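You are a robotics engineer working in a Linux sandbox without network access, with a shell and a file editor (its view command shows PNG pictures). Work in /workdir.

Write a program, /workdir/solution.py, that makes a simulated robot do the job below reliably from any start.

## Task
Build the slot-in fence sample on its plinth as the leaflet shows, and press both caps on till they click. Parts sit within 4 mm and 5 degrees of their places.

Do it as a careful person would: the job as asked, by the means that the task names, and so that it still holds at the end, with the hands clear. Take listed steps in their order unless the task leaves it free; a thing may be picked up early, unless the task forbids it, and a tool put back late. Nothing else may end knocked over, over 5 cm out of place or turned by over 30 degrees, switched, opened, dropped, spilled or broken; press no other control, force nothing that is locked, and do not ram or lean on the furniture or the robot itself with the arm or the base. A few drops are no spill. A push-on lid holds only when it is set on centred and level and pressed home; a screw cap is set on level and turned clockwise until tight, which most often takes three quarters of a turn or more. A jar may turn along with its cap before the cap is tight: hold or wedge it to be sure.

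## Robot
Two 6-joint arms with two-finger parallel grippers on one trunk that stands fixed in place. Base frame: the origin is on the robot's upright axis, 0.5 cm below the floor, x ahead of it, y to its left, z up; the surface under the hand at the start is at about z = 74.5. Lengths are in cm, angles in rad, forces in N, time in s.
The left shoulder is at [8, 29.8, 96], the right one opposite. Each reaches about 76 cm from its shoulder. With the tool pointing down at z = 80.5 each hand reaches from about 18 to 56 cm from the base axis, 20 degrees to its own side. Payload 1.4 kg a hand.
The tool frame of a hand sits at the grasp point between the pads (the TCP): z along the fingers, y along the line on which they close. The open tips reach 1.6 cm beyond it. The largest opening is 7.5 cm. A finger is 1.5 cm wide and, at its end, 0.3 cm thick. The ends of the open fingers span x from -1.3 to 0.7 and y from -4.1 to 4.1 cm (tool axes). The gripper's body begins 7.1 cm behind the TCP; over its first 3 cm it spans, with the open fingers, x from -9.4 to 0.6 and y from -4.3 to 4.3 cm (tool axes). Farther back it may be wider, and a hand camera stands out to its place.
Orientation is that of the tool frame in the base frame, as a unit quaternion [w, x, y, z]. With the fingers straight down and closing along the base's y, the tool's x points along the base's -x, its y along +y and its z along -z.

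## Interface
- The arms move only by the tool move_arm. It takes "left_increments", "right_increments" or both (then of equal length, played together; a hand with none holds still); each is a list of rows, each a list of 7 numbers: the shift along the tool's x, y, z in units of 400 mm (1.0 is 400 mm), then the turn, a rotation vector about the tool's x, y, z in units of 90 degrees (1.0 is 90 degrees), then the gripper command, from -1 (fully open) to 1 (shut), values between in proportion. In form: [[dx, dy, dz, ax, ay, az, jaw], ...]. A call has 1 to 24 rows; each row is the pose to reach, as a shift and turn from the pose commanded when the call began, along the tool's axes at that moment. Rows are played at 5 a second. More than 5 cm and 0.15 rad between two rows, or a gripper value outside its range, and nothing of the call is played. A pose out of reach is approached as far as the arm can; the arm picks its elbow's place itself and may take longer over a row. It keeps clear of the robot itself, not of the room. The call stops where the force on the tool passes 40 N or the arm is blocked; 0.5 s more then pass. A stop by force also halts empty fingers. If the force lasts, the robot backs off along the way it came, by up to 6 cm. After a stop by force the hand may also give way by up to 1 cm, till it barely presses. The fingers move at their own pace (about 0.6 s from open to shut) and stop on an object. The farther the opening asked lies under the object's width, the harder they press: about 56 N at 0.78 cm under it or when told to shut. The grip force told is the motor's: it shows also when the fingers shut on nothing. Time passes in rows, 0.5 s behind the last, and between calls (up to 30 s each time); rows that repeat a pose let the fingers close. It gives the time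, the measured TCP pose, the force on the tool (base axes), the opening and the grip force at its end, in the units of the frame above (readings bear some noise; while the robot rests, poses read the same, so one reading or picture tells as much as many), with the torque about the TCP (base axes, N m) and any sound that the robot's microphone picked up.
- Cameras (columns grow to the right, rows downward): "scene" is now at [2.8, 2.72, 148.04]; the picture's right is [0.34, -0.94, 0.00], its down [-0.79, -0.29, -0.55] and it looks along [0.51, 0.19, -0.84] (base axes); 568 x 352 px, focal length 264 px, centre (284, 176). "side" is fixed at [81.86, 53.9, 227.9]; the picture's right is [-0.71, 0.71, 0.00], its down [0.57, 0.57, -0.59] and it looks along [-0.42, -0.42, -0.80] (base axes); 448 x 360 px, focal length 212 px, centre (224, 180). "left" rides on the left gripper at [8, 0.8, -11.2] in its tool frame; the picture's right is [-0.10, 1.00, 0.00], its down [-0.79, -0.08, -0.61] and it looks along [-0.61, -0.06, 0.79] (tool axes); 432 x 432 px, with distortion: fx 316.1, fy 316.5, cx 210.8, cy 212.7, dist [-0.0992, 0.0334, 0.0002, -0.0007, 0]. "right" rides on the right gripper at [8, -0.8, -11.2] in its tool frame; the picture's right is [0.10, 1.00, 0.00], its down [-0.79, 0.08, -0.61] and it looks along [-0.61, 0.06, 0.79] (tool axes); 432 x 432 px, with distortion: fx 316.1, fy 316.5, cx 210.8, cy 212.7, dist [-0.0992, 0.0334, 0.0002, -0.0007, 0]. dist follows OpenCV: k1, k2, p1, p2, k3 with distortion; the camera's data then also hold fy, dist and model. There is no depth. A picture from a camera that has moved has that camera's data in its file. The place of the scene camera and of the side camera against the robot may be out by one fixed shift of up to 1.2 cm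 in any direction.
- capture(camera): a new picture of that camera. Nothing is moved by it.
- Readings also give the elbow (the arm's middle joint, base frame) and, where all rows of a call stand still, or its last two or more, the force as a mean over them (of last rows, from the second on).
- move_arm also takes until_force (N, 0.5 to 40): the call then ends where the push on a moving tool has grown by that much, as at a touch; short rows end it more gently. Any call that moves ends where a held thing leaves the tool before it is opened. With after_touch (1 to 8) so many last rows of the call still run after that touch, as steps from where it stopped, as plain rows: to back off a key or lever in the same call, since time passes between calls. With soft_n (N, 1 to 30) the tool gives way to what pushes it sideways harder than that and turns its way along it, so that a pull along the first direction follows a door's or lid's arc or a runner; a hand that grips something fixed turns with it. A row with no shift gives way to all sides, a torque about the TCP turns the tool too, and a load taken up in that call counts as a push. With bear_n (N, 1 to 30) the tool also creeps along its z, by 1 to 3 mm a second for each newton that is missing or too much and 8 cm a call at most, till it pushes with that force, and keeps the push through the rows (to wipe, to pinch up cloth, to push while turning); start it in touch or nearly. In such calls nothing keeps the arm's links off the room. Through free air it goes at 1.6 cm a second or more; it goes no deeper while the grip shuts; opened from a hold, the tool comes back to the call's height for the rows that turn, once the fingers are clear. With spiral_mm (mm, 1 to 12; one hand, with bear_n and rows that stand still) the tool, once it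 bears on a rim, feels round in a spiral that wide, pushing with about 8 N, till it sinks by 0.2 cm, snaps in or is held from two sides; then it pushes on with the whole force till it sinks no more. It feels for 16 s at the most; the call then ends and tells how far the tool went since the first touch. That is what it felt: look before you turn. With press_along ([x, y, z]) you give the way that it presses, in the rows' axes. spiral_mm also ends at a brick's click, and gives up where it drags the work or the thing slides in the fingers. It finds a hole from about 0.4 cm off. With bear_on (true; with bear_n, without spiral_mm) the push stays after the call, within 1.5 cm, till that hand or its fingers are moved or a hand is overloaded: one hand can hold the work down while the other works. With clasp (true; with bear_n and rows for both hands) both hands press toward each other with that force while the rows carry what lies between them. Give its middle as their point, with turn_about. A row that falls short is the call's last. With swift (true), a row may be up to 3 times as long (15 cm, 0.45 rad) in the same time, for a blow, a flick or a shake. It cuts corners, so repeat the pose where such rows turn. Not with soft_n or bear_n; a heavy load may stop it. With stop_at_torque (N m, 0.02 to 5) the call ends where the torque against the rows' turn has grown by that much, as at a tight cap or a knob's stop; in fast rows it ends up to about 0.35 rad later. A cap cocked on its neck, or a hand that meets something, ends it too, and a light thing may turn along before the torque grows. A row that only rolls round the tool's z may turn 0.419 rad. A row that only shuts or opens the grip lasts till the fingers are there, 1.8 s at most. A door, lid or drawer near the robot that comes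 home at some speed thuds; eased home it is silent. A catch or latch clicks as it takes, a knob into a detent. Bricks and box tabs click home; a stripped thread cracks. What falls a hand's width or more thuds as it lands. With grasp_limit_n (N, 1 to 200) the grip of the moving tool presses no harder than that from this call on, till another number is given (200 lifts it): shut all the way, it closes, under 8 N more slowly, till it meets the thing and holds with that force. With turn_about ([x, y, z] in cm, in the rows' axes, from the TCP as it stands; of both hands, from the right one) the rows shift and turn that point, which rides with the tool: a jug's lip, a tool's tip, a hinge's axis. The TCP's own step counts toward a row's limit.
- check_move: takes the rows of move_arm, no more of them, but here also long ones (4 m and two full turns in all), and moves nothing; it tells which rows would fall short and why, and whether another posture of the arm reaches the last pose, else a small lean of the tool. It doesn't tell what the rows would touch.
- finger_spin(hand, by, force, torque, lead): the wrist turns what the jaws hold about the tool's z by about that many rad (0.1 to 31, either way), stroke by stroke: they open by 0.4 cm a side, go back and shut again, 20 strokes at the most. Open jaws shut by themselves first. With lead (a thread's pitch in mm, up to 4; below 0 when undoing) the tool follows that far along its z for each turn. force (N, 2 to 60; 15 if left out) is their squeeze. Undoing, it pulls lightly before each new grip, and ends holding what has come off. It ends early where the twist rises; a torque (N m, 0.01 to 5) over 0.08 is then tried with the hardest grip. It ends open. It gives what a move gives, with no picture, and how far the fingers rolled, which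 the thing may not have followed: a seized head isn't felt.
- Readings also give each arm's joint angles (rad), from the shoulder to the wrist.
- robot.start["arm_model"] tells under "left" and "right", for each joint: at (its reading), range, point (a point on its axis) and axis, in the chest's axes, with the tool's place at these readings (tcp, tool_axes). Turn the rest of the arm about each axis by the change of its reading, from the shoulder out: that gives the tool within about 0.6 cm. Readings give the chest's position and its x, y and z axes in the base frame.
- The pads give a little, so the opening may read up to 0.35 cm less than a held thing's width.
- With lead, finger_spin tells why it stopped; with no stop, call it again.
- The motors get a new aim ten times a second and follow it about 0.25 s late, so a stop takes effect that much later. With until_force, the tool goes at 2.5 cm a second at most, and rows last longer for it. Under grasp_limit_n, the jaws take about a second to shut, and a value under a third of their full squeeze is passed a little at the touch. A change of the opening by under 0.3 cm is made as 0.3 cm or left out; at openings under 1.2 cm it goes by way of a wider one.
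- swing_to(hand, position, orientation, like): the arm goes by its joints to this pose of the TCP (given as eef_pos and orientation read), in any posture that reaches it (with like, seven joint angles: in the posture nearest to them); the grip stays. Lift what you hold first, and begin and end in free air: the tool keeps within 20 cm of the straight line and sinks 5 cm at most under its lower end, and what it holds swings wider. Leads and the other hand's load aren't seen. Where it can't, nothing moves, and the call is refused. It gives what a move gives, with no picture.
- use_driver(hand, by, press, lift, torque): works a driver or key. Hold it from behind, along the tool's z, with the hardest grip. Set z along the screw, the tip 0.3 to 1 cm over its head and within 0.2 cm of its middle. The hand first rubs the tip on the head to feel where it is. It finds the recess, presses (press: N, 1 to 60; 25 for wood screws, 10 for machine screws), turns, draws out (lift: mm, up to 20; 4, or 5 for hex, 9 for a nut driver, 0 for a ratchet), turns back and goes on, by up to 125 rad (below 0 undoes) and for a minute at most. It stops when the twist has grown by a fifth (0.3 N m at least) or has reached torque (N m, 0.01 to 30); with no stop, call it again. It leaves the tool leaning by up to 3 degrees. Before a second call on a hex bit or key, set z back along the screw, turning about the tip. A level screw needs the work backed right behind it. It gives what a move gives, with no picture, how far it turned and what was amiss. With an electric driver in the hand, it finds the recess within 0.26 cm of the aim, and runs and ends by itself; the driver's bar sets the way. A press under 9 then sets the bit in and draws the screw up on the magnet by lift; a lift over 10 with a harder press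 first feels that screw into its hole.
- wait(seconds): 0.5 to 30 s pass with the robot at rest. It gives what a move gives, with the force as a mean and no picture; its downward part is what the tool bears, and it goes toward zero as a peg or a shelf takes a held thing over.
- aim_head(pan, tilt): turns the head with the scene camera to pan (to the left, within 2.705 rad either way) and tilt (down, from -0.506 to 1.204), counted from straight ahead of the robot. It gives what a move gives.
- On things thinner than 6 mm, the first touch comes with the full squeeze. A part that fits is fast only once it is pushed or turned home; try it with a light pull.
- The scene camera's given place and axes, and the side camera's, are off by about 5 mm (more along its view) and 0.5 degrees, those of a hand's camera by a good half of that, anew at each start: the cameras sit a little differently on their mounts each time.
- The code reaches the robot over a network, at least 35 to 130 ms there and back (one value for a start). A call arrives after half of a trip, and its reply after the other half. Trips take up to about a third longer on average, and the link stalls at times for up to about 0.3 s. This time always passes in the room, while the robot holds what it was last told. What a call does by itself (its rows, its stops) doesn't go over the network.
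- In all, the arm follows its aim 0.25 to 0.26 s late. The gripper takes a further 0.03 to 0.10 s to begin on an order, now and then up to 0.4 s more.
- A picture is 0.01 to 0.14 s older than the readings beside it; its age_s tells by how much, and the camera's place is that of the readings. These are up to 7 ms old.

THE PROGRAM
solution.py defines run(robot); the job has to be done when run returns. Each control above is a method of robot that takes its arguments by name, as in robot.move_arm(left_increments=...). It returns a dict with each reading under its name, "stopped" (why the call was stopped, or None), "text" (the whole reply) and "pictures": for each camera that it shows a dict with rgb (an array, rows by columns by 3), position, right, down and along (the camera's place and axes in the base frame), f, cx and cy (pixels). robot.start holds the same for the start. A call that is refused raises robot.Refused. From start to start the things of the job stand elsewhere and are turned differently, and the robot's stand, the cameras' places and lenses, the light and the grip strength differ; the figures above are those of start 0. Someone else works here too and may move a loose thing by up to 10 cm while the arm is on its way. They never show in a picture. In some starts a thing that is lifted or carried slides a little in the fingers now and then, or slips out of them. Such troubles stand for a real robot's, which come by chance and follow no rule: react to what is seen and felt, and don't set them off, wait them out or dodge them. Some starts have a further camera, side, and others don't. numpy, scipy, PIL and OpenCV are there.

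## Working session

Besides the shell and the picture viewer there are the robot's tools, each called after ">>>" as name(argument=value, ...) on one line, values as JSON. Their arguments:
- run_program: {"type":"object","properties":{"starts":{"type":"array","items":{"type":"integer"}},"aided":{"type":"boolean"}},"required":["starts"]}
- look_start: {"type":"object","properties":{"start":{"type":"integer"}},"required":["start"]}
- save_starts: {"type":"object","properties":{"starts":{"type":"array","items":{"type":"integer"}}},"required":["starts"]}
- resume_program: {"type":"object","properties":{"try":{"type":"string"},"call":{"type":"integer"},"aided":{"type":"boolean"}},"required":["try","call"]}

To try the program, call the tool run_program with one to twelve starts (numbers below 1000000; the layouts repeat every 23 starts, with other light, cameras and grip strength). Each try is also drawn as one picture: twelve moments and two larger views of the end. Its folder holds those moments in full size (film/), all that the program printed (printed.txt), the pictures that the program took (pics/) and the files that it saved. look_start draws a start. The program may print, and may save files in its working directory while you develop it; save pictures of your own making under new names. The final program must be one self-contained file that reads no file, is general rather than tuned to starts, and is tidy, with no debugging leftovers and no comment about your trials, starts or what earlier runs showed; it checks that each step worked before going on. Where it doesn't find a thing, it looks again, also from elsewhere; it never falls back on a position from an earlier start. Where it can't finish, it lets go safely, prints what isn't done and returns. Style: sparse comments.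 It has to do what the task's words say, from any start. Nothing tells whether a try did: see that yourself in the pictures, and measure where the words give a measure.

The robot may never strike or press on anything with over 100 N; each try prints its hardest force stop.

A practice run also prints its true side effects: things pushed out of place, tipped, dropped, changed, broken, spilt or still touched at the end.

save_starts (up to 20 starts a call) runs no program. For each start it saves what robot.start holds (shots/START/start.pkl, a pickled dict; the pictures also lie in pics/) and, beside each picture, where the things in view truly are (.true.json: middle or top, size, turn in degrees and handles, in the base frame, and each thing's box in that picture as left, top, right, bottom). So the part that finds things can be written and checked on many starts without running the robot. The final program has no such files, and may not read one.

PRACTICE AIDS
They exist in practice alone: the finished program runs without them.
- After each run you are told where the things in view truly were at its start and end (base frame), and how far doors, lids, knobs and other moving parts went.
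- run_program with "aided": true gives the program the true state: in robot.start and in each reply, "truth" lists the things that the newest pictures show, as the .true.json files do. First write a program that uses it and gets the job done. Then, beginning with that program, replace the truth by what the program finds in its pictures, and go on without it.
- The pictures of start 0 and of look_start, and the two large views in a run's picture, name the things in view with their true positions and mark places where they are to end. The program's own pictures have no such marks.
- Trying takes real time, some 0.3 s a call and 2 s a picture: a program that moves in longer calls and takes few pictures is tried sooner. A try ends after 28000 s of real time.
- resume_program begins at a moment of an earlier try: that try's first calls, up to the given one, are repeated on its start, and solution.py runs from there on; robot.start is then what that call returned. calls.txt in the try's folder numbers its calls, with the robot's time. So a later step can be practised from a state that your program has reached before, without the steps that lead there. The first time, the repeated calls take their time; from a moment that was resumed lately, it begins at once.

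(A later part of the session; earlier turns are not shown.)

```bash
cd /workdir && cat src/d_motion.py
```

```text
# ---------------------------------------------------------------- moving

STIFFNESS = np.array([80., 80., 80., 10., 10., 10.])
FRICTION = np.array([.004, .007, .007, .009, .008, .006])
LOCAL_LAG = np.array([.0015, .002, .002, .004, .002, .002])
WEIGHTS = {'post': 2.4, 'rail': 1., 'larch': .6, 'teal': .6, 'cap': .4}
LEVERS = np.array([1., 1., .8, .5, .4, .3])
SHAKE = np.linspace([2.2, 2., -2., 3., 3., 3.], [.9, .9, -.9, 1., 1., 1.], 14) * (-1) ** np.arange(14)[:, None]


class Trouble(Exception):
    """A step did not go as it should."""


def read_pose(reply, hand):
    w, x, y, z = reply[hand + '_orientation']
    return pose(reply[hand + '_eef_pos'], Rotation.from_quat([x, y, z, w]).as_matrix())


def in_steps(hand, postures, step, swing):
    """Fills in postures between the given ones, so that the tool moves and turns by no more than this in a step."""
    out = []
    for a, b in zip(postures, postures[1:]):
        for n in itertools.count(1):
            T = tool_at(hand, np.linspace(a, b, n + 1))
            moved, turned = gap(T[:-1], T[1:])
            if moved.max() <= step and turned.max() <= swing:
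                break
        out += list(np.linspace(a, b, n + 1)[1:])
    return np.array(out)


def part_balls(thing, T, size):
    half = thing.shape.half * size
    radius = np.sort(half)[:2].mean() if thing.kind != 'cap' else half[2]
    centres = grid(*[np.linspace(-max(h - radius, 0), max(h - radius, 0), int(np.ceil(h / radius * 1.3 - .6))) for h in half])
    return np.c_[apply(T, centres), np.full(len(centres), radius * 1.15)]


def laden_balls(world, hand):
    balls, held = hand_balls(hand, world.opening[hand] if world.held(hand) else FULL_OPEN), world.held(hand)
    return np.r_[balls, part_balls(held, world.local(held), world.size)] if held else balls


class Space:
    """The room that one arm has among all that is known; `others` are postures of the other arm to keep clear of."""

    def __init__(self, world, hand, others=(), skip=(), balls=None, apart=.5):
        self.hand, self.table, self.apart = hand, world.table, apart
        self.balls = laden_balls(world, hand) if balls is None else balls
        self.boxes = world.fixtures + [box for t in world.known() if t not in skip and t.on not in SIDE for box in world.boxes(t)]
        self.others = [arm_balls(OTHER[hand], q, laden_balls(world, OTHER[hand])) for q in others]

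    def clearance(self, q, floor=0.):
        centres, radii = arm_balls(self.hand, q, self.balls)
        d, n = centres[..., 2] - self.table + floor, len(self.balls)
        for own in (centres[..., n:n + 3, :], radii[n]), (shoulder(self.hand)[None], 7.):
            d[..., :n] = np.minimum(d[..., :n], ball_distance(centres[..., :n, :], *own))
        for T, half in self.boxes:
            d = np.minimum(d, box_distance(centres, T, half))
        for other in self.others:
            d = np.minimum(d, ball_distance(centres, *other) - self.apart)
        return (d - radii).min(-1)

    def route(self, start, goal, margin, rng):
        """Postures that lead from start to goal, found by growing a tree from either end; None if there are none."""
        ends = np.array([start, goal])
        allowed = self.clearance(ends) - .1

        def free(a, b):
            Q = np.linspace(a, b, 2 + int(norm((b - a) * LEVERS) / .025))
            need = np.minimum(margin, (allowed + 4 * norm((Q[:, None] - ends) * LEVERS, axis=-1)).min(1))
            solved, room = solve(self.hand, tool_at(self.hand, Q))
            return (room > -.02).all() and abs(solved - Q).max() < .01 and (self.clearance(Q) > need).all()

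        def grow(tree, target, limit):
            way = min(tree, key=lambda way: norm((way[-1] - target) * LEVERS))
            q = way[-1] + (target - way[-1]) * min(1, limit / (norm((target - way[-1]) * LEVERS) + 1e-9))
            if free(way[-1], q):
                tree.append(way + [q])
                return tree[-1]

        if free(start, goal):
            return [start, goal]
        trees = [[start]], [[goal]]
        for k in range(900):
            target = ends[rng.integers(2)] + rng.normal(0, rng.choice([.15, .4, .8]), 6)
            near = grow(trees[k % 2], target.clip(LIMITS[:, 0] + .05, LIMITS[:, 1] - .05), .3)
            far = near and grow(trees[1 - k % 2], near[-1], 9.)
            if far:
                way = (far + near[-2::-1]) if k % 2 else (near + far[-2::-1])
                short = way[:1]
                while len(way) > 1:
                    way = way[next(j for j in range(len(way) - 1, 0, -1) if j == 1 or free(way[0], way[j])):]
                    short.append(way[0])
                return short
        return None


class Lag:
    """Learns how far each joint stays behind its command, through friction, its own weight and the load's."""

    def __init__(self):
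        ones, weights = np.ones(6), np.array(list(WEIGHTS.values()))
        self.x = np.r_[np.tile(np.r_[FRICTION, .05 * ones, 0 * ones, 0 * ones], 2), weights]
        self.P = np.diag(np.r_[np.tile(np.r_[.4 * FRICTION, .04 * ones, .03 * ones, .001 * ones], 2), .1 * weights + .4] ** 2)

    def terms(self, hand, q, way, load):
        A, first, sag = np.zeros((6, len(self.x))), 24 * (hand == 'right'), weight_torques(hand, q) / STIFFNESS
        A[:, first:first + 24] = np.hstack([np.diag(way), np.diag(way * abs(sag)), np.diag(sag), np.eye(6)])
        if load:
            A[:, 48 + list(WEIGHTS).index(load[0])] = torques(hand, q, [(6, load[1], UP)]) / STIFFNESS
        return A

    def expect(self, *case):
        return self.terms(*case) @ self.x

    def forget(self, hand):
        """Drops what held only near the posture that the arm is leaving."""
        local = np.arange(18, 24) + 24 * (hand == 'right')
        self.x[local] = self.P[local] = self.P[:, local] = 0
        self.P[local, local] = LOCAL_LAG ** 2

    def learn(self, lag, noise, joints, *case):
        A = self.terms(*case)[joints]
        miss, S = lag[joints] - A @ self.x, A @ self.P @ A.T
        S += np.diag(np.maximum(noise ** 2, miss ** 2 / 4 - S.diagonal()))
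        K = self.P @ A.T @ inv(S)
        self.x, self.P = self.x + K @ miss, self.P - K @ A @ self.P


class Body:
    """Moves the arms to true poses, allowing for their errors and for their soft, sticking joints."""

    def __init__(self, robot, world):
        self.robot, self.world, self.rng, self.lag = robot, world, np.random.default_rng(0), Lag()
        self.clicks = 0
        self.take(robot.start)
        self.aim, self.unsure = dict(world.q), set(SIDE)
        self.jaw, self.way = {hand: -1. for hand in SIDE}, {hand: np.zeros(6) for hand in SIDE}

    def take(self, reply):
        self.reply = reply
        self.clicks += any(sound in str(reply.get('heard')) for sound in ('snap', 'click'))
        for hand in SIDE:
            self.world.moved(hand, np.delete(reply[hand + '_joint angles'], 2))
            self.world.opening[hand] = reply[hand + '_opening']

    def load(self, hand):
        held = self.world.held(hand)
        return held and (held.kind, self.world.local(held)[:3, 3])

    def strain(self, hand, q, push):
        """How far the joints give when the held part, or else the fingertips, push down with this force."""
        load = self.load(hand)
        return torques(hand, q, [(6, load[1] if load else TIP * UP, -push * UP)]) / STIFFNESS if push else 0.

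    def anchor(self, hand):
        """Rows count from the commanded pose, which is not told. Commanding a pose outright makes it known."""
        if hand not in self.unsure:
            return
        q = self.world.q[hand] + self.lag.expect(hand, self.world.q[hand], np.zeros(6), self.load(hand))
        T = tool_at(hand, q)
        try:
            self.take(self.robot.swing_to(hand=hand, position=T[:3, 3].tolist(), like=np.insert(q, 2, 0).tolist(),
                                          orientation=np.roll(Rotation.from_matrix(T[:3, :3]).as_quat(), 1).tolist()))
        except self.robot.Refused:
            return
        self.aim[hand] = q
        self.unsure.discard(hand)

    def play(self, hand, aims):
        """Commands these postures row by row."""
        aims = in_steps(hand, [self.aim[hand], *aims], 4.8, .14)
        for first in range(0, len(aims), 24):
            part = aims[first:first + 24]
            D = inv(tool_at(hand, self.aim[hand])) @ tool_at(hand, part)
            rows = np.c_[D[:, :3, 3] / 40, rotvec(D[:, :3, :3]) / QUARTER, np.full(len(D), self.jaw[hand])]
            try:
                self.take(self.robot.move_arm(**{hand + '_increments': rows.tolist()}))
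            except self.robot.Refused as refusal:
                raise Trouble(f'a move was refused: {refusal}')
            self.aim[hand] = part[-1]
            if self.reply['stopped'] or any(hand + ' hand' in key for key in self.reply):
                self.aim[hand] = self.world.q[hand]
                self.unsure.add(hand)
                raise Trouble(self.reply['stopped'] or f'the {hand} arm fell short')
            if any(self.emptied(either) for either in SIDE):
                raise Trouble('a part has slipped out')

    def emptied(self, hand):
        return self.world.held(hand) and self.world.opening[hand] < 1.

    def follow(self, hand, postures, push=None):
        """Goes through true postures, aiming each joint beyond its goal by its lag. `push`: N downward, when in touch."""
        w, load, aims = self.world, self.load(hand), []
        at, way, run = w.posture(hand), self.way[hand], np.zeros(6)
        for q, force in zip(postures, np.zeros(len(postures)) + (0. if push is None else push)):
            step = np.where(abs(q - at) > .002, q - at, 0)
            run = np.where(step * run < 0, step, run + step)
            way, at = np.where(step, np.sign(step), way), at + step
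            error = w.joint_error(hand, q) + w.get((hand, 'backlash')) * np.where(run, way - w.way[hand], 0)
            aims.append(q - error + self.lag.expect(hand, q, way, load) + self.strain(hand, q, force))
        self.way[hand] = way
        self.play(hand, aims + aims[-1:])
        w.way[hand] = np.where(abs(run) > .008, way, w.way[hand])
        if push is None and abs(run).max() > .015:
            self.lag.learn(self.aim[hand] - w.q[hand], .0045, abs(run) > .015, hand, at, way, load)

    def straight(self, hand, poses, step):
        poses, path = [self.world.frame(hand), *poses], []
        for A, B in zip(poses, poses[1:]):
            far, turned = gap(A, B)
            path += list(between(A, B, 1 + int(max(far, turned * 16) / step)))
        Q, room = solve(hand, np.array(path))
        if room.min() < -.02:
            raise Trouble('a straight move is out of reach')
        return Q

    def line(self, hand, *poses, step=1.5, push=None):
        self.follow(hand, self.straight(hand, poses, step), push)

    def settle(self, hand, T, push=None):
        """Goes to a pose close by with a fading shake, which leaves each joint in the middle of its friction."""
        w, q, load, still = self.world, self.straight(hand, [T], 9.)[-1], self.load(hand), np.zeros(6)
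        rest = self.lag.expect(hand, q, still, load)
        friction = np.maximum(self.lag.expect(hand, q, still + 1, load) - rest, FRICTION / 2)
        aim = q - w.joint_error(hand, q) + rest + self.strain(hand, q, push)
        self.way[hand] = still
        self.play(hand, [*(aim + SHAKE * friction), aim])
        if push is None:
            self.lag.learn(aim - w.q[hand], .0014, still == 0, hand, q, still, load)

    def travel(self, hand, goal, space, margin):
        """Goes round all that is in the way. False if no way is found."""
        way = space.route(self.world.posture(hand), goal, margin, self.rng)
        if way is None:
            return False
        self.anchor(hand)
        self.lag.forget(hand)
        step = 3. if self.world.held(hand) else 4.
        legs = [in_steps(hand, leg, step, step / 30) for leg in zip(way, way[1:])]
        self.follow(hand, np.concatenate([np.r_[leg, leg[-1:]] for leg in legs]))
        return True

    def spread(self, hand, width):
        """Sets the opening for the moves to come."""
        self.jaw[hand] = float(np.clip(1 - 2 * width / FULL_OPEN, -1, 1))

    def grip(self, hand, width):
        self.spread(hand, width)
        self.play(hand, [self.aim[hand]] * 2)
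        return self.world.opening[hand]
```

```bash
cd /workdir && cat src/e_skill.py src/f_find.py
```

```text
# ---------------------------------------------------------------- looking, picking up and handing over

PARKED = {'left': np.array([-1.4, -.2, 1.7, 1.2, QUARTER, 0]), 'right': np.array([-1.1, -.2, 1.7, 1.2, QUARTER, 0])}
WAITING = {'left': np.array([-.5, 0, 1.4, .9, QUARTER, 0]), 'right': np.array([.5, 0, 1.4, .9, QUARTER, 0])}
LYING_DOUBT = np.array([.25, .25, .01, .001, .001, .03])
HELD_DOUBT = np.array([.15, .02, .15, .004, .02, .004])
SPARE = 1.8


def cramp(room):
    return 4 * np.maximum(.25 - room, 0) + 15 * np.maximum(.1 - room, 0)


def grips(kind, size):
    """All the ways to hold a part: tool poses in its frame, their costs, and its width between the fingers."""
    half, out = SHAPES[kind].half * size, []
    for close, enter, free in itertools.permutations(range(3)):
        if kind == 'cap' and enter == 2:
            ways = grid([1], range(-180, 180, 10), (-1.2, 0, 1.2))
        elif kind != 'cap' and free == half.argmax():
            ways = grid((1, -1), range(-50, 51, 10), (-6, -4, -2, 0, 2, 4, 6) if kind != 'post' else (0, 3, 6, 8))
        else:
            continue
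        for (side, lean, along), flip in itertools.product(ways, (1, -1)):
            z, y = -side * np.eye(3)[enter], flip * np.eye(3)[close]
            pinch = along * size * np.eye(3)[free] + (half[enter] - (.7 if kind == 'cap' else .8)) * z
            T = pose(pinch, np.c_[np.cross(y, z), y, z] @ turn(1, deg(lean))) @ pose([-.15, 0, .45 - TIP])
            cost = .3 * abs(apply(T, .7 * UP)[free]) if kind == 'cap' else .05 * abs(along) + (lean / 70) ** 2
            out.append((T, cost, 2 * half[close]))
    poses, costs, widths = map(np.array, zip(*out))
    body = hand_balls('left', 0.)[FINGER_BALLS:]
    clear = (box_distance(apply(poses, body[:, :3]), np.eye(4), half) - body[:, 3]).min(1) > 1.2
    return poses[clear], costs[clear], widths[clear]


class Worker:
    def __init__(self, robot):
        self.robot, self.rng = robot, np.random.default_rng(0)
        self.world = w = World(table=74.)
        self.body = Body(robot, w)
        for hand in SIDE:
            w.mount[hand] = inv(read_pose(robot.start, hand)) @ View(w, hand, robot.start['pictures'][hand]).given

    def picture(self, camera):
        return View(self.world, camera, self.robot.capture(camera=camera)['pictures'][camera])

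    def look(self, camera, thing):
        return self.glance(camera, thing).fit(thing)

    def glance(self, camera, but=None):
        """Takes a picture and gets its bearings from the plinth and its posts."""
        w, view = self.world, self.picture(camera)
        w.loosen(w.plinth, [.02, .02, 0, 0, 0, .0005])
        for thing in w.known('plinth') + [t for t in w.known('post') if t.on == 'plinth']:
            if thing is not but:
                view.fit(thing, least=30)
        return view

    def go(self, hand, T, margin=2.5):
        """Travels to a tool pose or a posture."""
        w, space = self.world, Space(self.world, hand, [self.world.posture(OTHER[hand])])
        q, room = w.reach(hand, T) if np.ndim(T) == 2 else (T, 1)
        if room < -.02 or space.clearance(q) < -.7 or not self.body.travel(hand, q, space, margin):
            print('go', hand, room, space.clearance(q), space.clearance(w.posture(hand)))  # DEV
            raise Trouble(f'the {hand} arm finds no free way')

    def park(self, *hands):
        for hand in hands:
            q = (WAITING if self.world.held(hand) else PARKED)[hand]
            if norm(self.world.posture(hand) - q) > .2:
                self.go(hand, q)

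    def make_way(self, hand, postures):
        """Moves this arm toward its parking place till it is well clear of these postures of the other arm."""
        w = self.world
        way = np.linspace(w.posture(hand), PARKED[hand], 12)
        postures = [*np.linspace(w.posture(OTHER[hand]), postures[0], 4)[1:-1], *postures]
        clear = (Space(w, hand, postures, skip=w.things).clearance(way, 9.) > 3.5) & (Space(w, hand).clearance(way) > 1.5)
        if not clear[0]:
            self.go(hand, way[clear.argmax()] if clear.any() else PARKED[hand])

    def viewpoints(self, hand, points, side, distance, spread=.3, margin=2.5, bonus=None, own=(), others=()):
        """Postures from which the hand's camera sees the points, best first; `side` points from them to the camera."""
        w, rng, n = self.world, self.rng, 9000
        away = unit(unit(side) + spread * rng.normal(size=(n, 3)) * rng.choice([1, 1, 2.2], (n, 1)))
        far = distance * np.exp(.2 * rng.normal(size=n))
        R = tool_axes(heading(-away), np.arccos(away[:, 2]), rng.uniform(-np.pi, np.pi, n))
        R = R @ rot([0, .3, 0] + rng.normal(size=(n, 3)) * [.25, .1, 0])
        tool = pose(points.mean(0) + far[:, None] * away - R @ w.mount[hand][:3, 3], R)
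        Q, room = w.reach(hand, tool)
        p = apply(inv(tool @ w.mount[hand]), points)
        across, down = (p[..., k] / np.maximum(p[..., 2], 1) for k in (0, 1))
        inside = (abs(across) < .58) & (down > -.58) & ((down < -.17) | (abs(across) < .17) & (down < .2))
        score = 3 * inside.mean(1) - norm(away - unit(side), axis=1) / spread / 3 - abs(np.log(far / distance))
        score += bonus(Q) if bonus else -.1 * norm((Q - w.posture(hand)) * LEVERS, axis=1)
        space, order = Space(w, hand, [w.posture(OTHER[hand]), *others], apart=2.), []
        for some in np.array_split(np.argsort(-score)[room[np.argsort(-score)] > .06], 20):
            if len(order) < 40 and len(some):
                order += list(some[space.clearance(Q[some]) > margin][:40])
        screens = [(inv(w.place(t) @ pose(R=w.size * np.eye(3))), t.shape.solids) for t in w.known() if t not in own]
        screens += [(inv(T), solids) for T, solids in arm_solids(w, OTHER[hand])]
        for k in order:
            eye = apply(tool[k], w.mount[hand][:3, 3])
            hidden = np.any([crossed(apply(T, eye), apply(T, points), solids, .1) for T, solids in screens], 0)
            score[k] -= 3 * (hidden & inside[k]).mean()
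        return Q[sorted(order, key=lambda k: -score[k])]

    def face(self, hand, points, side, distance, margin=2.5, **options):
        """Brings the hand's camera to where it sees the points."""
        w = self.world
        if not w.held(hand):
            self.body.spread(hand, FULL_OPEN)
        for q in self.viewpoints(hand, points, side, distance, margin=margin, **options)[:4]:
            if self.body.travel(hand, q, Space(w, hand, [w.posture(OTHER[hand])]), margin):
                return
        raise Trouble('no place to look from')

    def calibrate(self, hand):
        """Looks at the plinth from unlike postures, which tells the errors of the arm and of its camera."""
        w, used = self.world, []

        def unlike(Q):
            return min(len(used), 1) * .8 * norm(Q[:, None] - np.array(used or [Q[0]]), axis=-1).min(1).clip(max=1.3)

        for _ in range(11):
            points = apply(w.place(w.plinth), w.size * grid((-13, 0, 13), (-4, 4), [3]))
            side = unit(shoulder(hand) - points.mean(0)) + UP
            self.face(hand, points, side, 32, margin=3. if used else 5., spread=.6 if used else .2, bonus=unlike, own=[w.plinth])
            if self.picture(hand).fit(w.plinth, need=.7):
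                used.append(w.posture(hand))
            if len(used) == 7:
                return self.park(hand)
        raise Trouble('the plinth is not made out by the ' + hand + ' camera')

    def rate(self, hand, thing, holds, widths, course):
        """What it costs to bring a part through these poses with each grip, the hand coming or going at the last."""
        w, tools = self.world, np.array(course)[:, None] @ holds
        Q, room = w.reach(hand, np.r_[tools, tools[-1:] @ pose(-5 * UP)])
        room, free = room.min(0), np.zeros(len(holds))
        for width in np.unique(widths):
            some, balls = (widths == width) & (room > .03), hand_balls(hand, width + SPARE)
            balls[:, 3] += np.clip(-.1 * balls[:, 2], 0, .5)
            space = Space(w, hand, skip=[thing], balls=balls)
            free[some] = np.where(space.clearance(Q[:, some]).min(0) > .02, space.clearance(Q[:, some], 1.).min(0), 0)
        return np.where(free > .2, cramp(room) + np.maximum(1 - free, 0), np.inf)

    def meeting(self, thing, giver, holds, widths, first, final):
        """The cheapest hand-over: its cost, the two grips, and where the part is held for it."""
        w, rng, taker, n = self.world, self.rng, OTHER[giver], 2500
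        pairs = grid(*[np.argsort(cost)[:min(70, np.isfinite(cost).sum())] for cost in (first, final)]).astype(int).reshape(-1, 2)
        best, tried = (np.inf,), 0
        for a, b in sorted(pairs, key=lambda pair: first[pair[0]] + final[pair[1]]):
            if first[a] + final[b] > best[0] or tried > 40:
                break
            A, B = hand_balls(giver, widths[a] + SPARE), hand_balls(taker, widths[b] + SPARE)
            D = pose(grid([0], [0], (0, 2, 4, 0, 0))) @ inv(holds[a]) @ holds[b] @ pose(grid([0], [0], (0, 0, 0, -2, -4)))
            apart = (ball_distance(apply(D, B[:, :3]), A[:, :3], A[:, 3]) - B[:, 3]).min()
            if apart < .8:
                continue
            tried += 1
            T = w.place(w.plinth) @ pose(rng.uniform([-15, -26, 9], [30, -13, 22], (n, 3)), Rotation.random(n, rng).as_matrix())
            (Qa, room_a), (Qb, room_b) = (w.reach(hand, np.array([T @ holds[k], T @ holds[k] @ pose(-7 * UP)]))
                                          for hand, k in ((giver, a), (taker, b)))
            room = np.minimum(room_a, room_b).min(0)
            way = norm((Qa[0] - solve(giver, w.place(thing) @ holds[a])[0]) * LEVERS, axis=1)
            cost = first[a] + final[b] + max(1.5 - apart, 0) + 3 * np.maximum(.3 - room, 0) + .3 * way
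            for k in [k for k in np.argsort(cost) if room[k] > .08 and cost[k] < best[0]][:12]:
                sides = ((giver, Qa, Qb, np.r_[A, part_balls(thing, inv(holds[a]), w.size)]), (taker, Qb, Qa, B))
                bodies = [arm_balls(hand, Q[0, k], balls[FINGER_BALLS:len(B)]) for hand, Q, _, balls in sides]
                if min(Space(w, hand, skip=[thing], balls=balls).clearance(Q[:, k]).min() for hand, Q, _, balls in sides) > 2.5 \
                        and (ball_distance(bodies[0][0], *bodies[1]) - bodies[0][1]).min() > 1.5:
                    best = cost[k], a, b, T[k]
                    break
        return best

    def take(self, thing, hand, hold, width, back, tip=np.eye(4)):
        """Closes in on a part in stages, looking at each, and grips it. `tip` is how it tips as the fingers shut."""
        w, body = self.world, self.body
        doubt = HELD_DOUBT if thing.on in SIDE else LYING_DOUBT
        body.spread(hand, FULL_OPEN)
        for stage, distance in enumerate(back):
            T = w.place(thing) @ tip @ hold @ pose(-distance * UP)
            self.go(hand, T) if stage == 0 else body.line(hand, T, step=2.5)
            body.spread(hand, width + SPARE + 2 * abs(tip[1, 2]))
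            w.loosen(thing, doubt, .6 * (stage == 0))
            if not self.look(hand, thing):
                raise Trouble(f'the {thing.kind} is not where it was')
        body.line(hand, w.place(thing) @ tip @ hold, step=1.)
        at = inv(w.frame(hand)) @ w.place(thing) @ tip
        opening = body.grip(hand, 0)
        print('  took', thing.kind, hand, 'off', (hold @ at)[:3, 3], 'opening', opening, width)  # DEV
        if not -.5 < opening - width < .25:
            raise Trouble(f'the grip missed the {thing.kind}')
        k = abs(at[1, :3]).argmax()
        at = pose(R=rot(np.cross(at[:3, k] * np.sign(at[1, k]), Y))) @ at
        w.put(thing, hand, pose(at[:3, 3] * [1, 0, 1], at[:3, :3]), [.2, .08, .2, .01, .025, .01])

    def pick(self, thing, hand, hold, width, tip):
        w, T = self.world, self.world.place(thing) @ tip @ hold
        far = np.arange(5, 14)
        Q, room = w.reach(hand, T @ pose(-far[:, None] * UP))
        last = max(np.cumprod((room > .03) & (Space(w, hand, skip=[thing]).clearance(Q) > 1)).sum() - 1, 0)
        self.make_way(OTHER[hand], [Q[last], solve(hand, T)[0]])
        self.take(thing, hand, hold, width, (far[last], 5 if thing.kind == 'post' else 4), tip)
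        self.body.line(hand, shifted(w.frame(hand), 4 * UP))

    def tool_for(self, thing, T):
        return T @ inv(self.world.local(thing))

    def hand_over(self, thing, T, hold, width):
        w, giver, taker = self.world, thing.on, OTHER[thing.on]
        self.make_way(taker, [solve(giver, self.tool_for(thing, T))[0]])
        self.go(giver, self.tool_for(thing, T))
        self.take(thing, taker, hold @ pose(.4 * UP * (thing.kind != 'cap')), width, (7, 4))
        self.body.grip(giver, w.opening[giver] + SPARE)
        self.body.line(giver, w.frame(giver) @ pose(-7 * UP))

    def fetch(self, thing, courses):
        """Gets a part into a hand that can bring it along one of the courses."""
        w, T, plans = self.world, self.world.place(thing), []
        holds, costs, widths = grips(thing.kind, w.size)
        final = {hand: costs + np.min([self.rate(hand, thing, holds, widths, c) for c in courses], 0) for hand in SIDE}
        for angle in deg([0, 10, -10, 18, -18, 26, -26, 34, -34] if thing.kind in STACK else [0]):
            if min([plan[0] for plan in plans], default=np.inf) < 1.7 + 4 * abs(angle):
                break
            tip, shallow = pose(R=turn(0, angle)), holds @ pose(-3.2 * angle ** 2 * UP)
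            tip[:3, 3] = T[2, :3] * ((abs((T @ tip)[2, :3]) - abs(T[2, :3])) @ thing.shape.half) * w.size
            for hand in SIDE:
                first = self.rate(hand, thing, shallow, widths + 2 * abs(tip[1, 2]), [shifted(T @ tip, 4 * UP), T @ tip])
                first += costs + 4 * abs(angle)
                a = (first + final[hand]).argmin()
                plan = first[a] + final[hand][a], a, None, None
                if plan[0] > 2:
                    plan = min(plan, self.meeting(thing, hand, holds, widths, first + 1, final[OTHER[hand]]), key=lambda p: p[0])
                if plan[0] < np.inf:
                    plans.append((*plan, (hand, shallow[plan[1]], widths[plan[1]], tip)))
        if not plans:
            raise Trouble('no way to take it')
        cost, a, b, place, how = min(plans, key=lambda plan: plan[0])
        print('fetch', thing.kind, T[:3, 3], 'cost %.2f' % cost, how[0], 'tip %.0f' % np.degrees(np.arcsin(how[3][1, 2])), None if b is None else place[:3, 3])  # DEV
        self.pick(thing, *how)
        if b is not None:
            self.hand_over(thing, place, holds[b], widths[b])

    def best_course(self, thing, courses):
        w, hand = self.world, thing.on
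        Q, room = w.reach(hand, self.tool_for(thing, np.array(courses)))
        free = Space(w, hand, balls=hand_balls(hand, w.opening[hand] + .7)).clearance(Q).min(1)
        costs = cramp(room.min(1)) + np.maximum(1.3 - free, 0) + .5 * self.rng.random(len(free)) * (thing.failures > 0)
        costs[(room.min(1) < 0) | (free < -.2)] = np.inf
        if costs.min() == np.inf:
            raise Trouble(f'the {thing.kind} lies badly in the hand')
        return costs.argmin()


# ---------------------------------------------------------------- keeping track of the parts

WORKPLACE = np.array([50., 10.])
SWEEP = grid((48, 28, 66), (35, -15, 10, 55))


def nearer_hand(point):
    return 'left' if point[1] > 5 else 'right'


class Keeper(Worker):
    def __init__(self, robot):
        super().__init__(robot)
        self.ruled_out = []

    def loose(self, kind=None):
        return [t for t in self.world.known(kind) if t.on == 'table']

    def missing(self, kind=None):
        return [t for t in self.world.things if not t.on and kind in (None, t.kind)]

    def seek(self, view):
        """Searches a picture for all that is missing."""
        w, search = self.world, Search(view)
        for kind in ('plinth', 'post', 'teal', 'larch', 'cap', 'rail'):
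            centre = w.place(w.plinth)[:2, 3] if w.plinth.on else WORKPLACE
            for T in search.candidates(kind, centre, 55) if self.missing(kind) else ():
                if sum((camera, k) == (view.camera, kind) and norm(p - T[:3, 3]) < 6 for camera, k, p in self.ruled_out) > 1:
                    continue
                thing = self.missing(kind)[0]
                if view.identify(thing, T):
                    search.cover(inv(view.seen_as(thing)), thing.shape.solids)
                print('  seek', kind, T[:3, 3], '%.2f' % search.score, thing.on, thing.on and w.place(thing)[2, :3])  # DEV
                if not self.missing(kind):
                    break
            if not w.plinth.on:
                return
            if kind == 'post':
                w.fixtures += [search.leaflet()] if len(w.fixtures) < 3 else []
                T, half = w.fixtures[2]
                search.cover(inv(T) @ view.eye(), [faces(CORNERS * half)])

    def survey(self):
        """With the arms out of the way, checks that nothing has been moved, and looks for whatever has."""
        w = self.world
        self.park(*[hand for hand in SIDE if not (w.held(hand) and w.plinth.on)])
        view, belief = self.picture('scene'), (w.x, w.P)
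        for thing in self.loose():
            w.P = w.P.copy()
            w.loosen(thing, LYING_DOUBT * [1, 1, 1, 1, 1, .5])
            gone = view.fit(thing, least=12) is False
            w.x, w.P = belief
            if gone:
                print('GONE', thing.kind, w.place(thing)[:3, 3])  # DEV
                thing.on = None
        if self.missing():
            self.seek(view)

    def sweep(self):
        """Looks over the table with the hands' cameras, from above all that may stand there, till nothing is missing."""
        w = self.world
        for x, y in SWEEP:
            hand, points = nearer_hand((x, y)), grid((x - 9, x + 9), (y - 14, y, y + 14), [w.table])
            if not self.missing() or w.held(hand):
                continue
            self.park(OTHER[hand])
            self.face(hand, points, unit(shoulder(hand) - points.mean(0)) + 1.5 * UP, 42, margin=4.,
                      bonus=lambda Q: .3 * np.minimum(tool_at(hand, Q)[:, 2, 3] - w.table - 28, 0))
            self.seek(self.glance(hand))

    def inspect(self, thing):
        """Finds a loose part afresh from close by, and checks its neighbours."""
        w, T = self.world, self.world.place(thing)
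        hand, half = nearer_hand(T[:3, 3]), thing.shape.half * w.size
        side = unit(shoulder(hand) - T[:3, 3]) + UP
        self.face(hand, apply(T, CORNERS * (half + 1.5)), side, 20 + half.max(), own=[thing], spread=.25)
        view, thing.on = self.glance(hand), None
        found = any(view.identify(thing, guess) for guess in Search(view).candidates(thing.kind, T[:3, 3], 5))
        thing.on = 'table'
        if not found and not view.fit(thing):
            thing.on = None
            self.ruled_out.append((thing.found_by, thing.kind, T[:3, 3]))
            self.seek(view)
            raise Trouble(f'the {thing.kind} is not where it was thought')
        print('inspect', thing.kind, off(self, thing, T), getattr(view, 'groove', ''))  # DEV
        for other in self.loose():
            if other not in (thing, w.plinth):
                view.fit(other, need=.65, least=30)

    def put_down(self, thing):
        """Lays a held part on a free spot before the plinth."""
        w, rng, hand, n = self.world, self.rng, thing.on, 3000
        R = turn(2, rng.uniform(-np.pi, np.pi, n)) @ turn(0, rng.integers(4, size=n) * QUARTER * (thing.kind in STACK))
        T = pose(apply(w.place(w.plinth), rng.uniform([-25, -26, 0], [32, -11, 0], (n, 3))), R)
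        T[:, 2, 3] += abs(R[:, 2]) @ thing.shape.half * w.size
        Q, room = w.reach(hand, self.tool_for(thing, np.array([T, shifted(T, 6 * UP)])))
        space = Space(w, hand, balls=np.r_[laden_balls(w, hand), hand_balls(hand, w.opening[hand] + SPARE)])
        score = np.minimum(space.clearance(Q[0], 5.), 3) + 10 * np.minimum(room.min(0), .3) + .5 * abs(R[:, 2, 2])
        score -= 5 * (Space(w, hand, balls=hand_balls(hand, w.opening[hand] + SPARE)).clearance(Q[0]) < 0)
        T = T[score.argmax()]
        self.park(OTHER[hand])
        self.go(hand, self.tool_for(thing, shifted(T, 4 * UP)), 1.5)
        self.body.line(hand, self.tool_for(thing, T), step=.8, push=1.5)
        w.put_on_table(thing, T, .5, .1)
        self.let_go(hand)

    def let_go(self, hand, spare=SPARE):
        w, T = self.world, self.world.frame(hand)
        self.body.grip(hand, w.opening[hand] + spare)
        ways = [T @ pose(-7 * UP), T @ pose(-4 * UP), shifted(T, 4 * UP)]
        self.body.line(hand, next((way for way in ways if w.reach(hand, way)[1] > 0), T), step=2.)

    def recover(self):
        """After a mishap, finds out what the hands still hold and draws them clear."""
        w, body = self.world, self.body
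        body.take(self.robot.wait(seconds=1.5))
        for hand in SIDE:
            if body.emptied(hand):
                w.held(hand).on = None
        for hand in sorted(SIDE, key=lambda hand: bool(w.held(hand))):
            body.anchor(hand)
            if not w.held(hand) and Space(w, hand, [w.posture(OTHER[hand])]).clearance(w.posture(hand)) < 2:
                self.let_go(hand)
            T = w.frame(hand)
            for height in np.arange(1.3, 25, 1.3):
                if not w.held(hand) or Space(w, hand).clearance(w.posture(hand)) > .7:
                    break
                body.settle(hand, shifted(T, height * UP), push=0.)
```

```bash
cd /workdir && cat src/g_job.py src/z_dev.py src/x9.py tools/build.sh tools/seg.sh tools/ed.py
```

```text
# ---------------------------------------------------------------- the job

POST_MIDDLE = SOCKET_FLOOR + POST_LENGTH / 2
HEIGHTS = np.array([BAR_THICK if kind == 'rail' else SLAT_HEIGHT for kind in STACK])
LEVELS = SOCKET_FLOOR + FOOT + np.cumsum(HEIGHTS) - HEIGHTS / 2
PLACES = ([('post', np.array([x, 0, POST_MIDDLE])) for x in span(SOCKET_X)] + list(zip(STACK, LEVELS[:, None] * UP))
          + [('cap', np.array([x, 0, POST_TOP - CAP_DEPTH + CAP_HEIGHT / 2])) for x in span(SOCKET_X)])
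# Ways in. Each row: tilt along and across the plinth (degrees), the low corner's shift toward its two walls, its depth.
POST_ENTRY = [(9, 9, -.5, -.5, -.8), (9, 9, -.5, -.5, .7), (9, 9, .6, .6, .9), (4, 4, .6, .6, 1.1), (0, 0, .5, .5, 1.3),
              (0, 0, 0, 0, 2.6)]
BAR_ENTRY = [(5, 22, -.4, -.7, -.8), (5, 22, -.4, -.7, .8), (5, 22, .25, -.7, .8), (0, 22, .25, -.7, .8),
             (0, 22, 0, .45, .8), (0, 14, 0, .55, .8), (0, 0, 0, .55, 1.), (0, 0, 0, -.35, 1.4), (0, 0, 0, 0, 1.5)]
CAP_ENTRY = [(10, 10, -.5, -.5, -.7), (10, 10, -.5, -.5, .6), (10, 10, 1.1, 1.1, .7), (4, 4, 1.1, 1.1, .7), (0, 0, .9, .9, .7),
             (0, 0, 0, 0, .7)]
GENTLY = .8
POST_PLAY = np.array([.03, .03, .001, .003, .003, .008])


class Fitting:
    """A way into a close fit: tilted, so that one corner dips in first, leans on its walls and guides the rest."""

    def __init__(self, world, kind, mouth, spin, low):
        self.world, self.kind, self.mouth, self.spin, self.low = world, kind, mouth, pose(R=turn(2, spin)), np.r_[low, 0.]
        self.entry = {'post': POST_ENTRY, 'cap': CAP_ENTRY}.get(kind, BAR_ENTRY)

    def at(self, pitch=0., roll=0., along=0., across=0., depth=0.):
        half = (SHAPES[self.kind].half + BEVEL * (self.kind != 'cap')) * self.world.size
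        corner, shift = self.low * half, self.low * [along, across, 0] * (-1 if self.kind == 'cap' else 1)
        lean = turn(1, deg(pitch) * self.low[0]) @ turn(0, -deg(roll) * self.low[1])
        return self.mouth() @ pose(corner + shift - depth * UP, lean) @ pose(half * UP - corner) @ self.spin

    def above(self, height=0.):
        return shifted(self.at(*self.entry[0]), height * UP)

    def depth(self, thing):
        """How deep the highest corner of the part's underside is in; none at all if the part is beside its place."""
        corners = grid(span(1), span(1), [-1]) * thing.shape.half * self.world.size
        miss = apply(inv(self.at()) @ self.world.place(thing), corners) - corners
        return -miss[:, 2].max() if abs(miss[:, :2]).max() < 1.6 else 0.


class Builder(Keeper):
    def __init__(self, robot):
        super().__init__(robot)
        self.done, self.part = 0, None

    def posts(self):
        return sorted([t for t in self.world.known('post') if t.on == 'plinth'], key=lambda t: t.scaled[0])

    def slot(self, level):
        """The pose midway between the posts at a height."""
        w = self.world
        a, b = (apply(w.place(post), w.size * (level - POST_MIDDLE) * UP) for post in self.posts())
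        return pose((a + b) / 2, turn(2, heading(b - a)))

    def bring(self, thing, fittings, depths):
        """Fetches a part and holds it over its place. Gives the fitting chosen, and the arm's postures along it."""
        w = self.world
        courses = [[f.above(1.7), f.at(*f.entry[1]), f.at(*f.entry[2])] + [f.at(depth=d) for d in depths] for f in fittings]
        if thing.on not in SIDE:
            thing.failures_when_taken = thing.failures
            self.fetch(thing, courses)
        k = self.best_course(thing, courses)
        ahead = [solve(thing.on, self.tool_for(thing, T))[0] for T in courses[k]]
        self.make_way(OTHER[thing.on], ahead)
        self.go(thing.on, ahead[0], 1.5)
        self.body.line(thing.on, self.tool_for(thing, fittings[k].above(.5)))
        print('low', fittings[k].low, 'grip', thing.on, inv(w.local(thing))[:3, 2:].T.ravel())  # DEV
        return fittings[k], ahead

    def observe(self, thing):
        """Has the free hand's camera tell where the held part is against the fence."""
        view = self.glance(OTHER[thing.on])
        if view.fit(thing) is False:
            self.world.loosen(thing, 4 * HELD_DOUBT, .8)
            view.fit(thing)
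        return thing in view.found[1:]

    def watch(self, thing, mouth, views, ahead):
        """Looks from one side after another till it is well known where the part is over its place."""
        w, eye, seen = self.world, OTHER[thing.on], False
        w.loosen(thing, HELD_DOUBT, .4)
        for post in self.posts():
            w.loosen(post, POST_PLAY)
        self.picture(thing.on); before = inv(mouth()) @ w.place(thing)  # DEV
        for points, side, distance in views(SIDE[eye]):
            with contextlib.suppress(Trouble):
                self.face(eye, apply(mouth(), points * w.size), mouth()[:3, :3] @ side, distance,
                          spread=.25, own=[thing, w.plinth, *self.posts()], others=ahead)
                seen |= self.observe(thing)
            if self.body.unsure or self.body.emptied(thing.on):
                raise Trouble('something went amiss while looking')
            doubt = w.spread(lambda x: (inv(w.place(w.plinth, x)) @ w.place(thing, x))[..., :3, 3]).max()
            print('  obs', seen, '%.2f' % doubt, off(self, thing, mouth() @ before)); before = inv(mouth()) @ w.place(thing)  # DEV
            if seen and doubt < .045:
                return
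        if not seen:
            raise Trouble(f'the {thing.kind} is not made out over its place')

    def enter(self, thing, fitting):
        path = [self.tool_for(thing, fitting.at(*row)) for row in fitting.entry for _ in range(2)]
        self.body.line(thing.on, path[0], step=.6)
        print('  start', off(self, thing, fitting.above()))  # DEV
        self.body.line(thing.on, *path[2:], step=.6, push=GENTLY)

    def withdraw(self, thing, fitting):
        """Lifts a part off in short steps with a shake, so that no post is drawn along."""
        depth = -(inv(fitting.at()) @ self.world.place(thing))[2, 3]
        for depth in np.linspace(depth, -1.3, 2 + int(abs(depth + 1.3) / 1.2))[1:]:
            self.body.settle(thing.on, self.tool_for(thing, fitting.at(depth=depth)), push=0.)

    def insert(self, thing, mouth, spins, depths, views, need):
        """Gets a part into the mouth of its place, deeper than `need`, while the other hand's camera watches."""
        w = self.world
        fittings = [Fitting(w, thing.kind, mouth, spin, low) for spin in spins for low in grid((1, -1), (1, -1))]
        fitting, ahead = self.bring(thing, fittings, depths)
        self.watch(thing, mouth, views, ahead)
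        self.enter(thing, fitting)
        print('  entered %.2f' % fitting.depth(thing), off(self, thing, fitting.at()))  # DEV
        w.loosen(thing, HELD_DOUBT / 2)
        for post in self.posts():
            w.loosen(post, 2 * POST_PLAY)
        self.look(OTHER[thing.on], thing)
        print('DEPTH', thing.kind, '%.2f' % fitting.depth(thing), off(self, thing, fitting.at()), near(self, thing))  # DEV
        if fitting.depth(thing) < need:
            self.withdraw(thing, fitting)
            raise Trouble(f'the {thing.kind} did not go in')
        return fitting

    def set_post(self, post, where):
        w = self.world

        def mouth():
            return w.place(w.plinth) @ pose(w.size * np.array([where[0], 0, SOCKET_TOP]))

        def views(eye):
            return [(grid((-2, 2), (-2, 2), (-2, 2, 6)), side, 21) for side in ([-.7 * eye, -.7, .6], [0, -1, .8])]

        fitting, hand = self.insert(post, mouth, (0, np.pi), [w.size * (SOCKET_TOP - SOCKET_FLOOR)], views, 1.3), post.on
        w.put(post, 'plinth', fitting.spin, [.05, .05, .03, .003, .003, .012], where)
        self.let_go(hand)

    def slide_in(self, bar, where):
        w, body = self.world, self.body

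        def views(eye):
            points = grid(-eye * np.array([12, 9, -9]), (-2, 2), (-2, 2))
            return [(points, [-eye, 0, .7], 29), (points, [-.7 * eye, -1, .5], 29)]

        depth = w.size * (POST_TOP + bar.shape.half[2] + BEVEL - where[2])
        fitting, hand = self.insert(bar, lambda: self.slot(POST_TOP), (0, np.pi), np.linspace(0, depth - 2.2, 3), views, .6), bar.on
        T = self.tool_for(bar, shifted(self.slot(where[2]), 1.2 * UP) @ fitting.spin)
        body.line(hand, T, step=1.1, push=GENTLY / 2)
        print('down %.2f' % (depth - fitting.depth(bar)), off(self, bar, fitting.at(depth=depth - 1.2)))  # DEV
        if fitting.depth(bar) < depth - 2.:
            body.settle(hand, T, push=GENTLY)
            print('shaken %.2f' % (depth - fitting.depth(bar)), off(self, bar, fitting.at(depth=depth - 1.2)))  # DEV
        if fitting.depth(bar) < depth - 3.:
            self.withdraw(bar, fitting)
            raise Trouble(f'the {bar.kind} stuck in the grooves')
        w.put(bar, 'plinth', fitting.spin, [.1, .07, .03, .02, .003, .004], where)
        self.let_go(hand, .7)

    def press(self, hand, T):
        """Presses down ever harder till a click is heard."""
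        body, q, force = self.body, solve(hand, T)[0], 0
        while force < 45 and not body.clicks:
            body.follow(hand, [q] * 3, push=force + np.array([2, 4, 6]))
            force += 6
            print('  press', force, body.reply[hand + '_wrist_force'], body.clicks, off(self, self.part, T @ self.world.local(self.part)))  # DEV
        body.follow(hand, [q] * 6, push=np.linspace(force, 0, 7)[1:])

    def press_cap(self, cap, where):
        w, post = self.world, self.posts()[int(where[0] > 0)]

        def mouth():
            return w.place(post) @ pose(w.size * POST_LENGTH / 2 * UP) @ inv(post.at)

        def views(eye):
            points = grid((-2.5, 2.5), (-2.5, 2.5), (-4, 0, 2))
            return [(points, [-eye, -.2, .3], 17), (points, [0, -1, .3], 17)]

        fitting, hand = self.insert(cap, mouth, QUARTER * np.arange(4), [w.size * CAP_DEPTH], views, .2), cap.on
        self.press(hand, self.tool_for(cap, fitting.at(depth=w.size * CAP_DEPTH)))
        w.put(cap, 'plinth', fitting.spin, [.15, .15, .1, .01, .01, .02], where)
        self.let_go(hand)

    def seated(self, thing):
        """Looks at a part from the front: is it in its place?"""
        w, T = self.world, self.world.place(thing)
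        hand, half = nearer_hand(T[:3, 3]), thing.shape.half * w.size
        self.park(OTHER[hand])
        self.face(hand, apply(T, CORNERS * (half + 1)), w.place(w.plinth)[:3, :3] @ [0, -1, .7], 16 + 1.2 * half.max(),
                  own=[thing, w.plinth, *self.posts()], spread=.25)
        for post in self.posts():
            w.loosen(post, 2 * POST_PLAY)
        w.loosen(thing, [.1, .1, .15, .01, .01, .01])
        found = self.look(hand, thing)
        far, turned = gap(w.local(thing), shifted(thing.at, w.size * thing.scaled))
        print('SEATED', thing.kind, found, off(self, thing, w.place(w.plinth) @ shifted(thing.at, w.size * thing.scaled)), true_off(self, thing))  # DEV
        return found and far < .4 and turned < deg(5)

    def choose(self, kind, where):
        """The part to put in next: the one in hand, unless that grip keeps failing, or else the handiest on the table."""
        w = self.world
        self.survey()
        if not w.plinth.on:
            raise Trouble('the plinth is not found')
        for thing in [t for t in w.things if t.on in SIDE]:
            if thing.failures < thing.failures_when_taken + 2:
                return thing
            self.put_down(thing)
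        if self.missing():
            self.sweep()
        if not self.loose(kind):
            raise Trouble(f'no {kind} is found')
        goal = np.zeros(3) if kind in STACK else apply(w.place(w.plinth), where)
        return min(self.loose(kind), key=lambda t: norm((w.place(t)[:3, 3] - goal)[:2]) + 100 * (t.failures // 2))

    def fill(self, kind, where):
        if not (self.part and self.part.on == 'plinth'):
            self.part = self.choose(kind, where)
            if self.part.on not in SIDE:
                self.inspect(self.part)
            {'post': self.set_post, 'cap': self.press_cap}.get(kind, self.slide_in)(self.part, where)
        if not self.seated(self.part):
            raise Trouble(f'the {kind} is not in its place')
        if kind == 'cap' and not self.body.clicks:
            raise Trouble('the cap has not clicked')

    def get_ready(self):
        if 'SAVED' in globals(): return  # DEV
        w = self.world
        self.park(*SIDE)
        w.forget()
        self.survey()
        if not w.plinth.on:
            self.robot.aim_head(pan=self.rng.uniform(-.2, .7), tilt=self.rng.uniform(.8, 1.1))
            raise Trouble('the plinth is not found')
        for hand in SIDE:
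            self.calibrate(hand)
        if not self.picture('scene').fit(w.plinth, need=.8):
            raise Trouble('the plinth has been moved')

    def insist(self, step, *arguments):
        """Does a step, and after each mishap sorts things out and tries again."""
        for tries_left in range(7, -1, -1):
            try:
                if tries_left < 7:
                    self.recover()
                return step(*arguments)
            except Trouble as trouble:
                say('T%d:' % self.done, str(trouble).replace('the ', '')[:70]); print('TROUBLE', trouble)  # DEV
                if self.part:
                    self.part.failures += 1
                if not tries_left:
                    raise

    def build(self):
        self.insist(self.get_ready)
        checkpoint(self, 'p%d' % self.done)  # DEV
        for kind, where in PLACES[self.done:]:
            self.part, self.body.clicks = None, 0
            self.insist(self.fill, kind, where)
            self.done += 1
            checkpoint(self, 'p%d' % self.done)  # DEV
        self.park(*SIDE)


def run(robot):
    builder = Builder(robot)
    try:
        builder.build()
    except Trouble as trouble:
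        print(f'Stopped, because {trouble}. Not put in:', ', '.join(kind for kind, _ in PLACES[builder.done:]))
import pickle, copy, time, traceback
KIND={'fence plinth':'plinth','grooved post':'post','fence rail':'rail','larch slat':'larch','teal slat':'teal','pyramid cap':'cap'}
np.set_printoptions(precision=2,suppress=True,linewidth=220)
LOG=dict(looks=[],moves=[])
say=print; DEVF=open('dev.txt','w')
SHOWN=[0]
def flush():
    for k in range(SHOWN[0],len(LOG['looks'])):
        l=LOG['looks'][k]; say('  look',k,'@',l['n'],l['cam'][0],' '.join(l['notes'][:14]),file=DEVF,flush=True)
    SHOWN[0]=len(LOG['looks'])
def print(*a,**k): flush(); say(*a,file=DEVF,flush=True)
class Spy:
    def __init__(s,robot): s.r=robot; s.start=robot.start; s.Refused=robot.Refused; s.n=0; s.truth=[]
    def __getattr__(s,name):
        def call(**kw):
            flush(); r=getattr(s.r,name)(**kw); s.n+=1
            if r.get('truth'): s.truth=r['truth']
            odd={k:v for k,v in r.items() if ' hand' in k or 'sound' in k or 'hear' in k}
            if r.get('stopped') or odd: print('   !',s.n,r.get('stopped'),odd)
            return r
        return call
_match=View.match
def match(s,thing,edges,*args):
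    s.last=None; ok=_match(s,thing,edges,*args); a=s.last
    if a and hasattr(s,'fits'):
        s.fits.append((ok,{k:v for k,v in a.items() if k in('u','agree','found')})); s.notes.append('%s%s n%d s%.1f %.2f z%.0f'%('+' if (edges&thing.shape.ends).any() else '| '+thing.kind,'' if ok else '!',len(a['u']),a['sigma'],a['support'],a['z']))
    return ok
View.match=match
_picture=Worker.picture
def picture(s,camera):
    pic=s.robot.capture(camera=camera)['pictures'][camera]; v=View(s.world,camera,pic); v.fits=[]; v.notes=[]
    LOG['looks'].append(dict(n=s.robot.n,cam=camera,pic={**pic,'rgb':cv2.imencode('.jpg',pic['rgb'],[cv2.IMWRITE_JPEG_QUALITY,96,cv2.IMWRITE_JPEG_SAMPLING_FACTOR,cv2.IMWRITE_JPEG_SAMPLING_FACTOR_444])[1]},world=__import__('zlib').compress(pickle.dumps(state(s.world)),1),fits=v.fits,notes=v.notes,truth=s.robot.truth))
    return v
Worker.picture=picture
def state(w): return dict(x=w.x,L=np.linalg.cholesky(w.P+1e-14*np.eye(len(w.x))).astype(np.float32),q=w.q,way=w.way,opening=w.opening,mount=w.mount,fixtures=w.fixtures,things=[{k:v for k,v in t.__dict__.items() if k!='shape'} for t in w.things])
def restore(w,d):
    for k,v in d.items():
        if k!='things': setattr(w,k,v)
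    w.P=w.L.astype(float)@w.L.T.astype(float)
    for t,e in zip(w.things,d['things']): t.__dict__.update(e)
    return w
_play=Body.play
def play(s,hand,aims,**kw):
    q0=s.world.q[hand]; a0=s.aim[hand]
    try: _play(s,hand,aims,**kw)
    finally: LOG['moves'].append(dict(n=s.robot.n,h=hand,q0=q0,a0=a0,aims=np.array(aims),q=s.world.q[hand],way=s.way[hand],F=s.reply[hand+'_wrist_force'],kw=kw,op=s.world.opening[hand],expect=s.lag.expect(hand,s.world.posture(hand),s.way[hand],s.load(hand)),clock=s.reply['clock']))
Body.play=play
def save(job):
    pickle.dump(LOG,open('log.pkl','wb'))
T0=time.time()
def checkpoint(job,name):
    b=job.body
    pickle.dump(dict(world=state(job.world),body=dict(aim=b.aim,jaw=b.jaw,way=b.way,unsure=b.unsure),lag=b.lag.__dict__,n=job.robot.n,name=name,job=dict(done=job.done,ruled_out=job.ruled_out)),open(name+'.pkl','wb')); save(job); print('CHECKPOINT',name,job.robot.n,'clock',b.reply['clock'],'real %.0f'%(time.time()-T0))
def resume(job):
    if 'SAVED' not in globals(): return None
    import base64,zlib
    d=pickle.loads(zlib.decompress(base64.b64decode(SAVED))); restore(job.world,d['world']); job.body.__dict__.update(d['body']); job.body.lag.__dict__.update(d['lag']); job.robot.n=d['n']; job.__dict__.update(d['job'])
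    return d['name']
def off(job,thing,T):
    D=inv(T)@job.world.place(thing); return 'off mm %s deg %s'%(10*D[:3,3],np.degrees(rotvec(D[:3,:3])))
def near(job,thing):
    p=job.world.place(thing)[:3,3]; c=[t for t in job.robot.truth if KIND.get(t['name'])==thing.kind]
    if not c: return ''
    t=min(c,key=lambda t:norm(p-t['centre'])); return 'true %s y%s t%s'%(t['centre'],t['yaw'],t['tilt'])
def truths(job,kind):
    return [(t['centre'],t['yaw'],t['tilt'],t['foot_top_z']) for t in job.robot.truth if KIND.get(t['name'])==kind]
def run(robot):
    spy=Spy(robot)
    if 'SAVED' in globals(): spy.start={**robot.start,'pictures':{h:dict(right=X,down=Y,along=UP,position=X,f=1,cx=0,cy=0,rgb=np.ones((9,9,3))) for h in SIDE}}
    job=Builder(spy)
    try: experiment(job)
    except Exception as e: traceback.print_exc(file=DEVF); DEVF.flush(); say('EXC',repr(e))
    save(job)
def true_frame(job):
    c=[t for t in job.robot.truth if KIND.get(t['name'])=='plinth']
    if c: LOG['plinth']=c[0]
    t=LOG.get('plinth')
    return t and (pose([*t['centre'][:2],t['foot_top_z'][0]],turn(2,deg(t['yaw']))),t['size'][0]/34.1)
def true_off(job,thing):
    p=job.world.place(thing)[:3,3]; c=[t for t in job.robot.truth if KIND.get(t['name'])==thing.kind]; F=true_frame(job)
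    if not c or not F: return ''
    t=min(c,key=lambda t:norm(p-t['centre']))
    return 'TRUE %s y%.0f t%s'%(np.round(10*(apply(inv(F[0]),np.array(t['centre']))-job.world.size*thing.scaled),1),np.degrees(wrap(deg(t['yaw'])-heading(F[0][:3,0]),QUARTER)),t['tilt'])
def experiment(job):
    resume(job)
    try: job.build()
    except Trouble as t: say('GAVE UP',t)
    job.picture('scene')
    for t in sorted([t for t in job.world.things if t.on=='plinth'],key=lambda t:t.scaled[2]): print('END',t.kind,true_off(job,t))
    say('done',job.done,'calls',job.robot.n,'looks',len(LOG['looks']),'real %.0f'%(time.time()-T0))
#!/bin/bash
# build.sh [experiment file [checkpoint]]: no argument builds the final program
cd /workdir; if [ -z "$1" ]; then cat src/[a-g]_*.py | grep -v '# DEV$' > solution.py; else cat src/[a-g]_*.py src/z_dev.py "$1" > solution.py; fi
if [ -n "$2" ]; then python -c "
import base64,zlib,pickle,sys
b=open('runs/$2.pkl','rb').read(); print('\nSAVED=%r'%base64.b64encode(zlib.compress(b))); print('call',pickle.loads(b)['n'],file=sys.stderr)" >> solution.py; fi
python -m py_compile solution.py && wc -l solution.py
#!/bin/bash
# seg.sh run step [width]: the dev log of one step
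awk "/^CHECKPOINT p$2 /{f=1;next} /^CHECKPOINT/{f=0} f" /workdir/runs/$1/dev.txt | grep -v '^  look [0-9]* @ [0-9]* s ' | sed -E 's/ +/ /g; s/\| (plinth|post) n[0-9]+ s[0-9.]+ [0-9.]+ z[0-9]( \+!? n[0-9]+ s[0-9.]+ [0-9.]+ z[0-9]+)?/P/g' | cut -c1-${3:-150}
def sub(p,*pairs):
    p='/workdir/src/'+p; s=open(p).read()
    for a,b in zip(pairs[::2],pairs[1::2]):
        assert s.count(a)==1,(p,a,s.count(a)); s=s.replace(a,b)
    open(p,'w').write(s)
```

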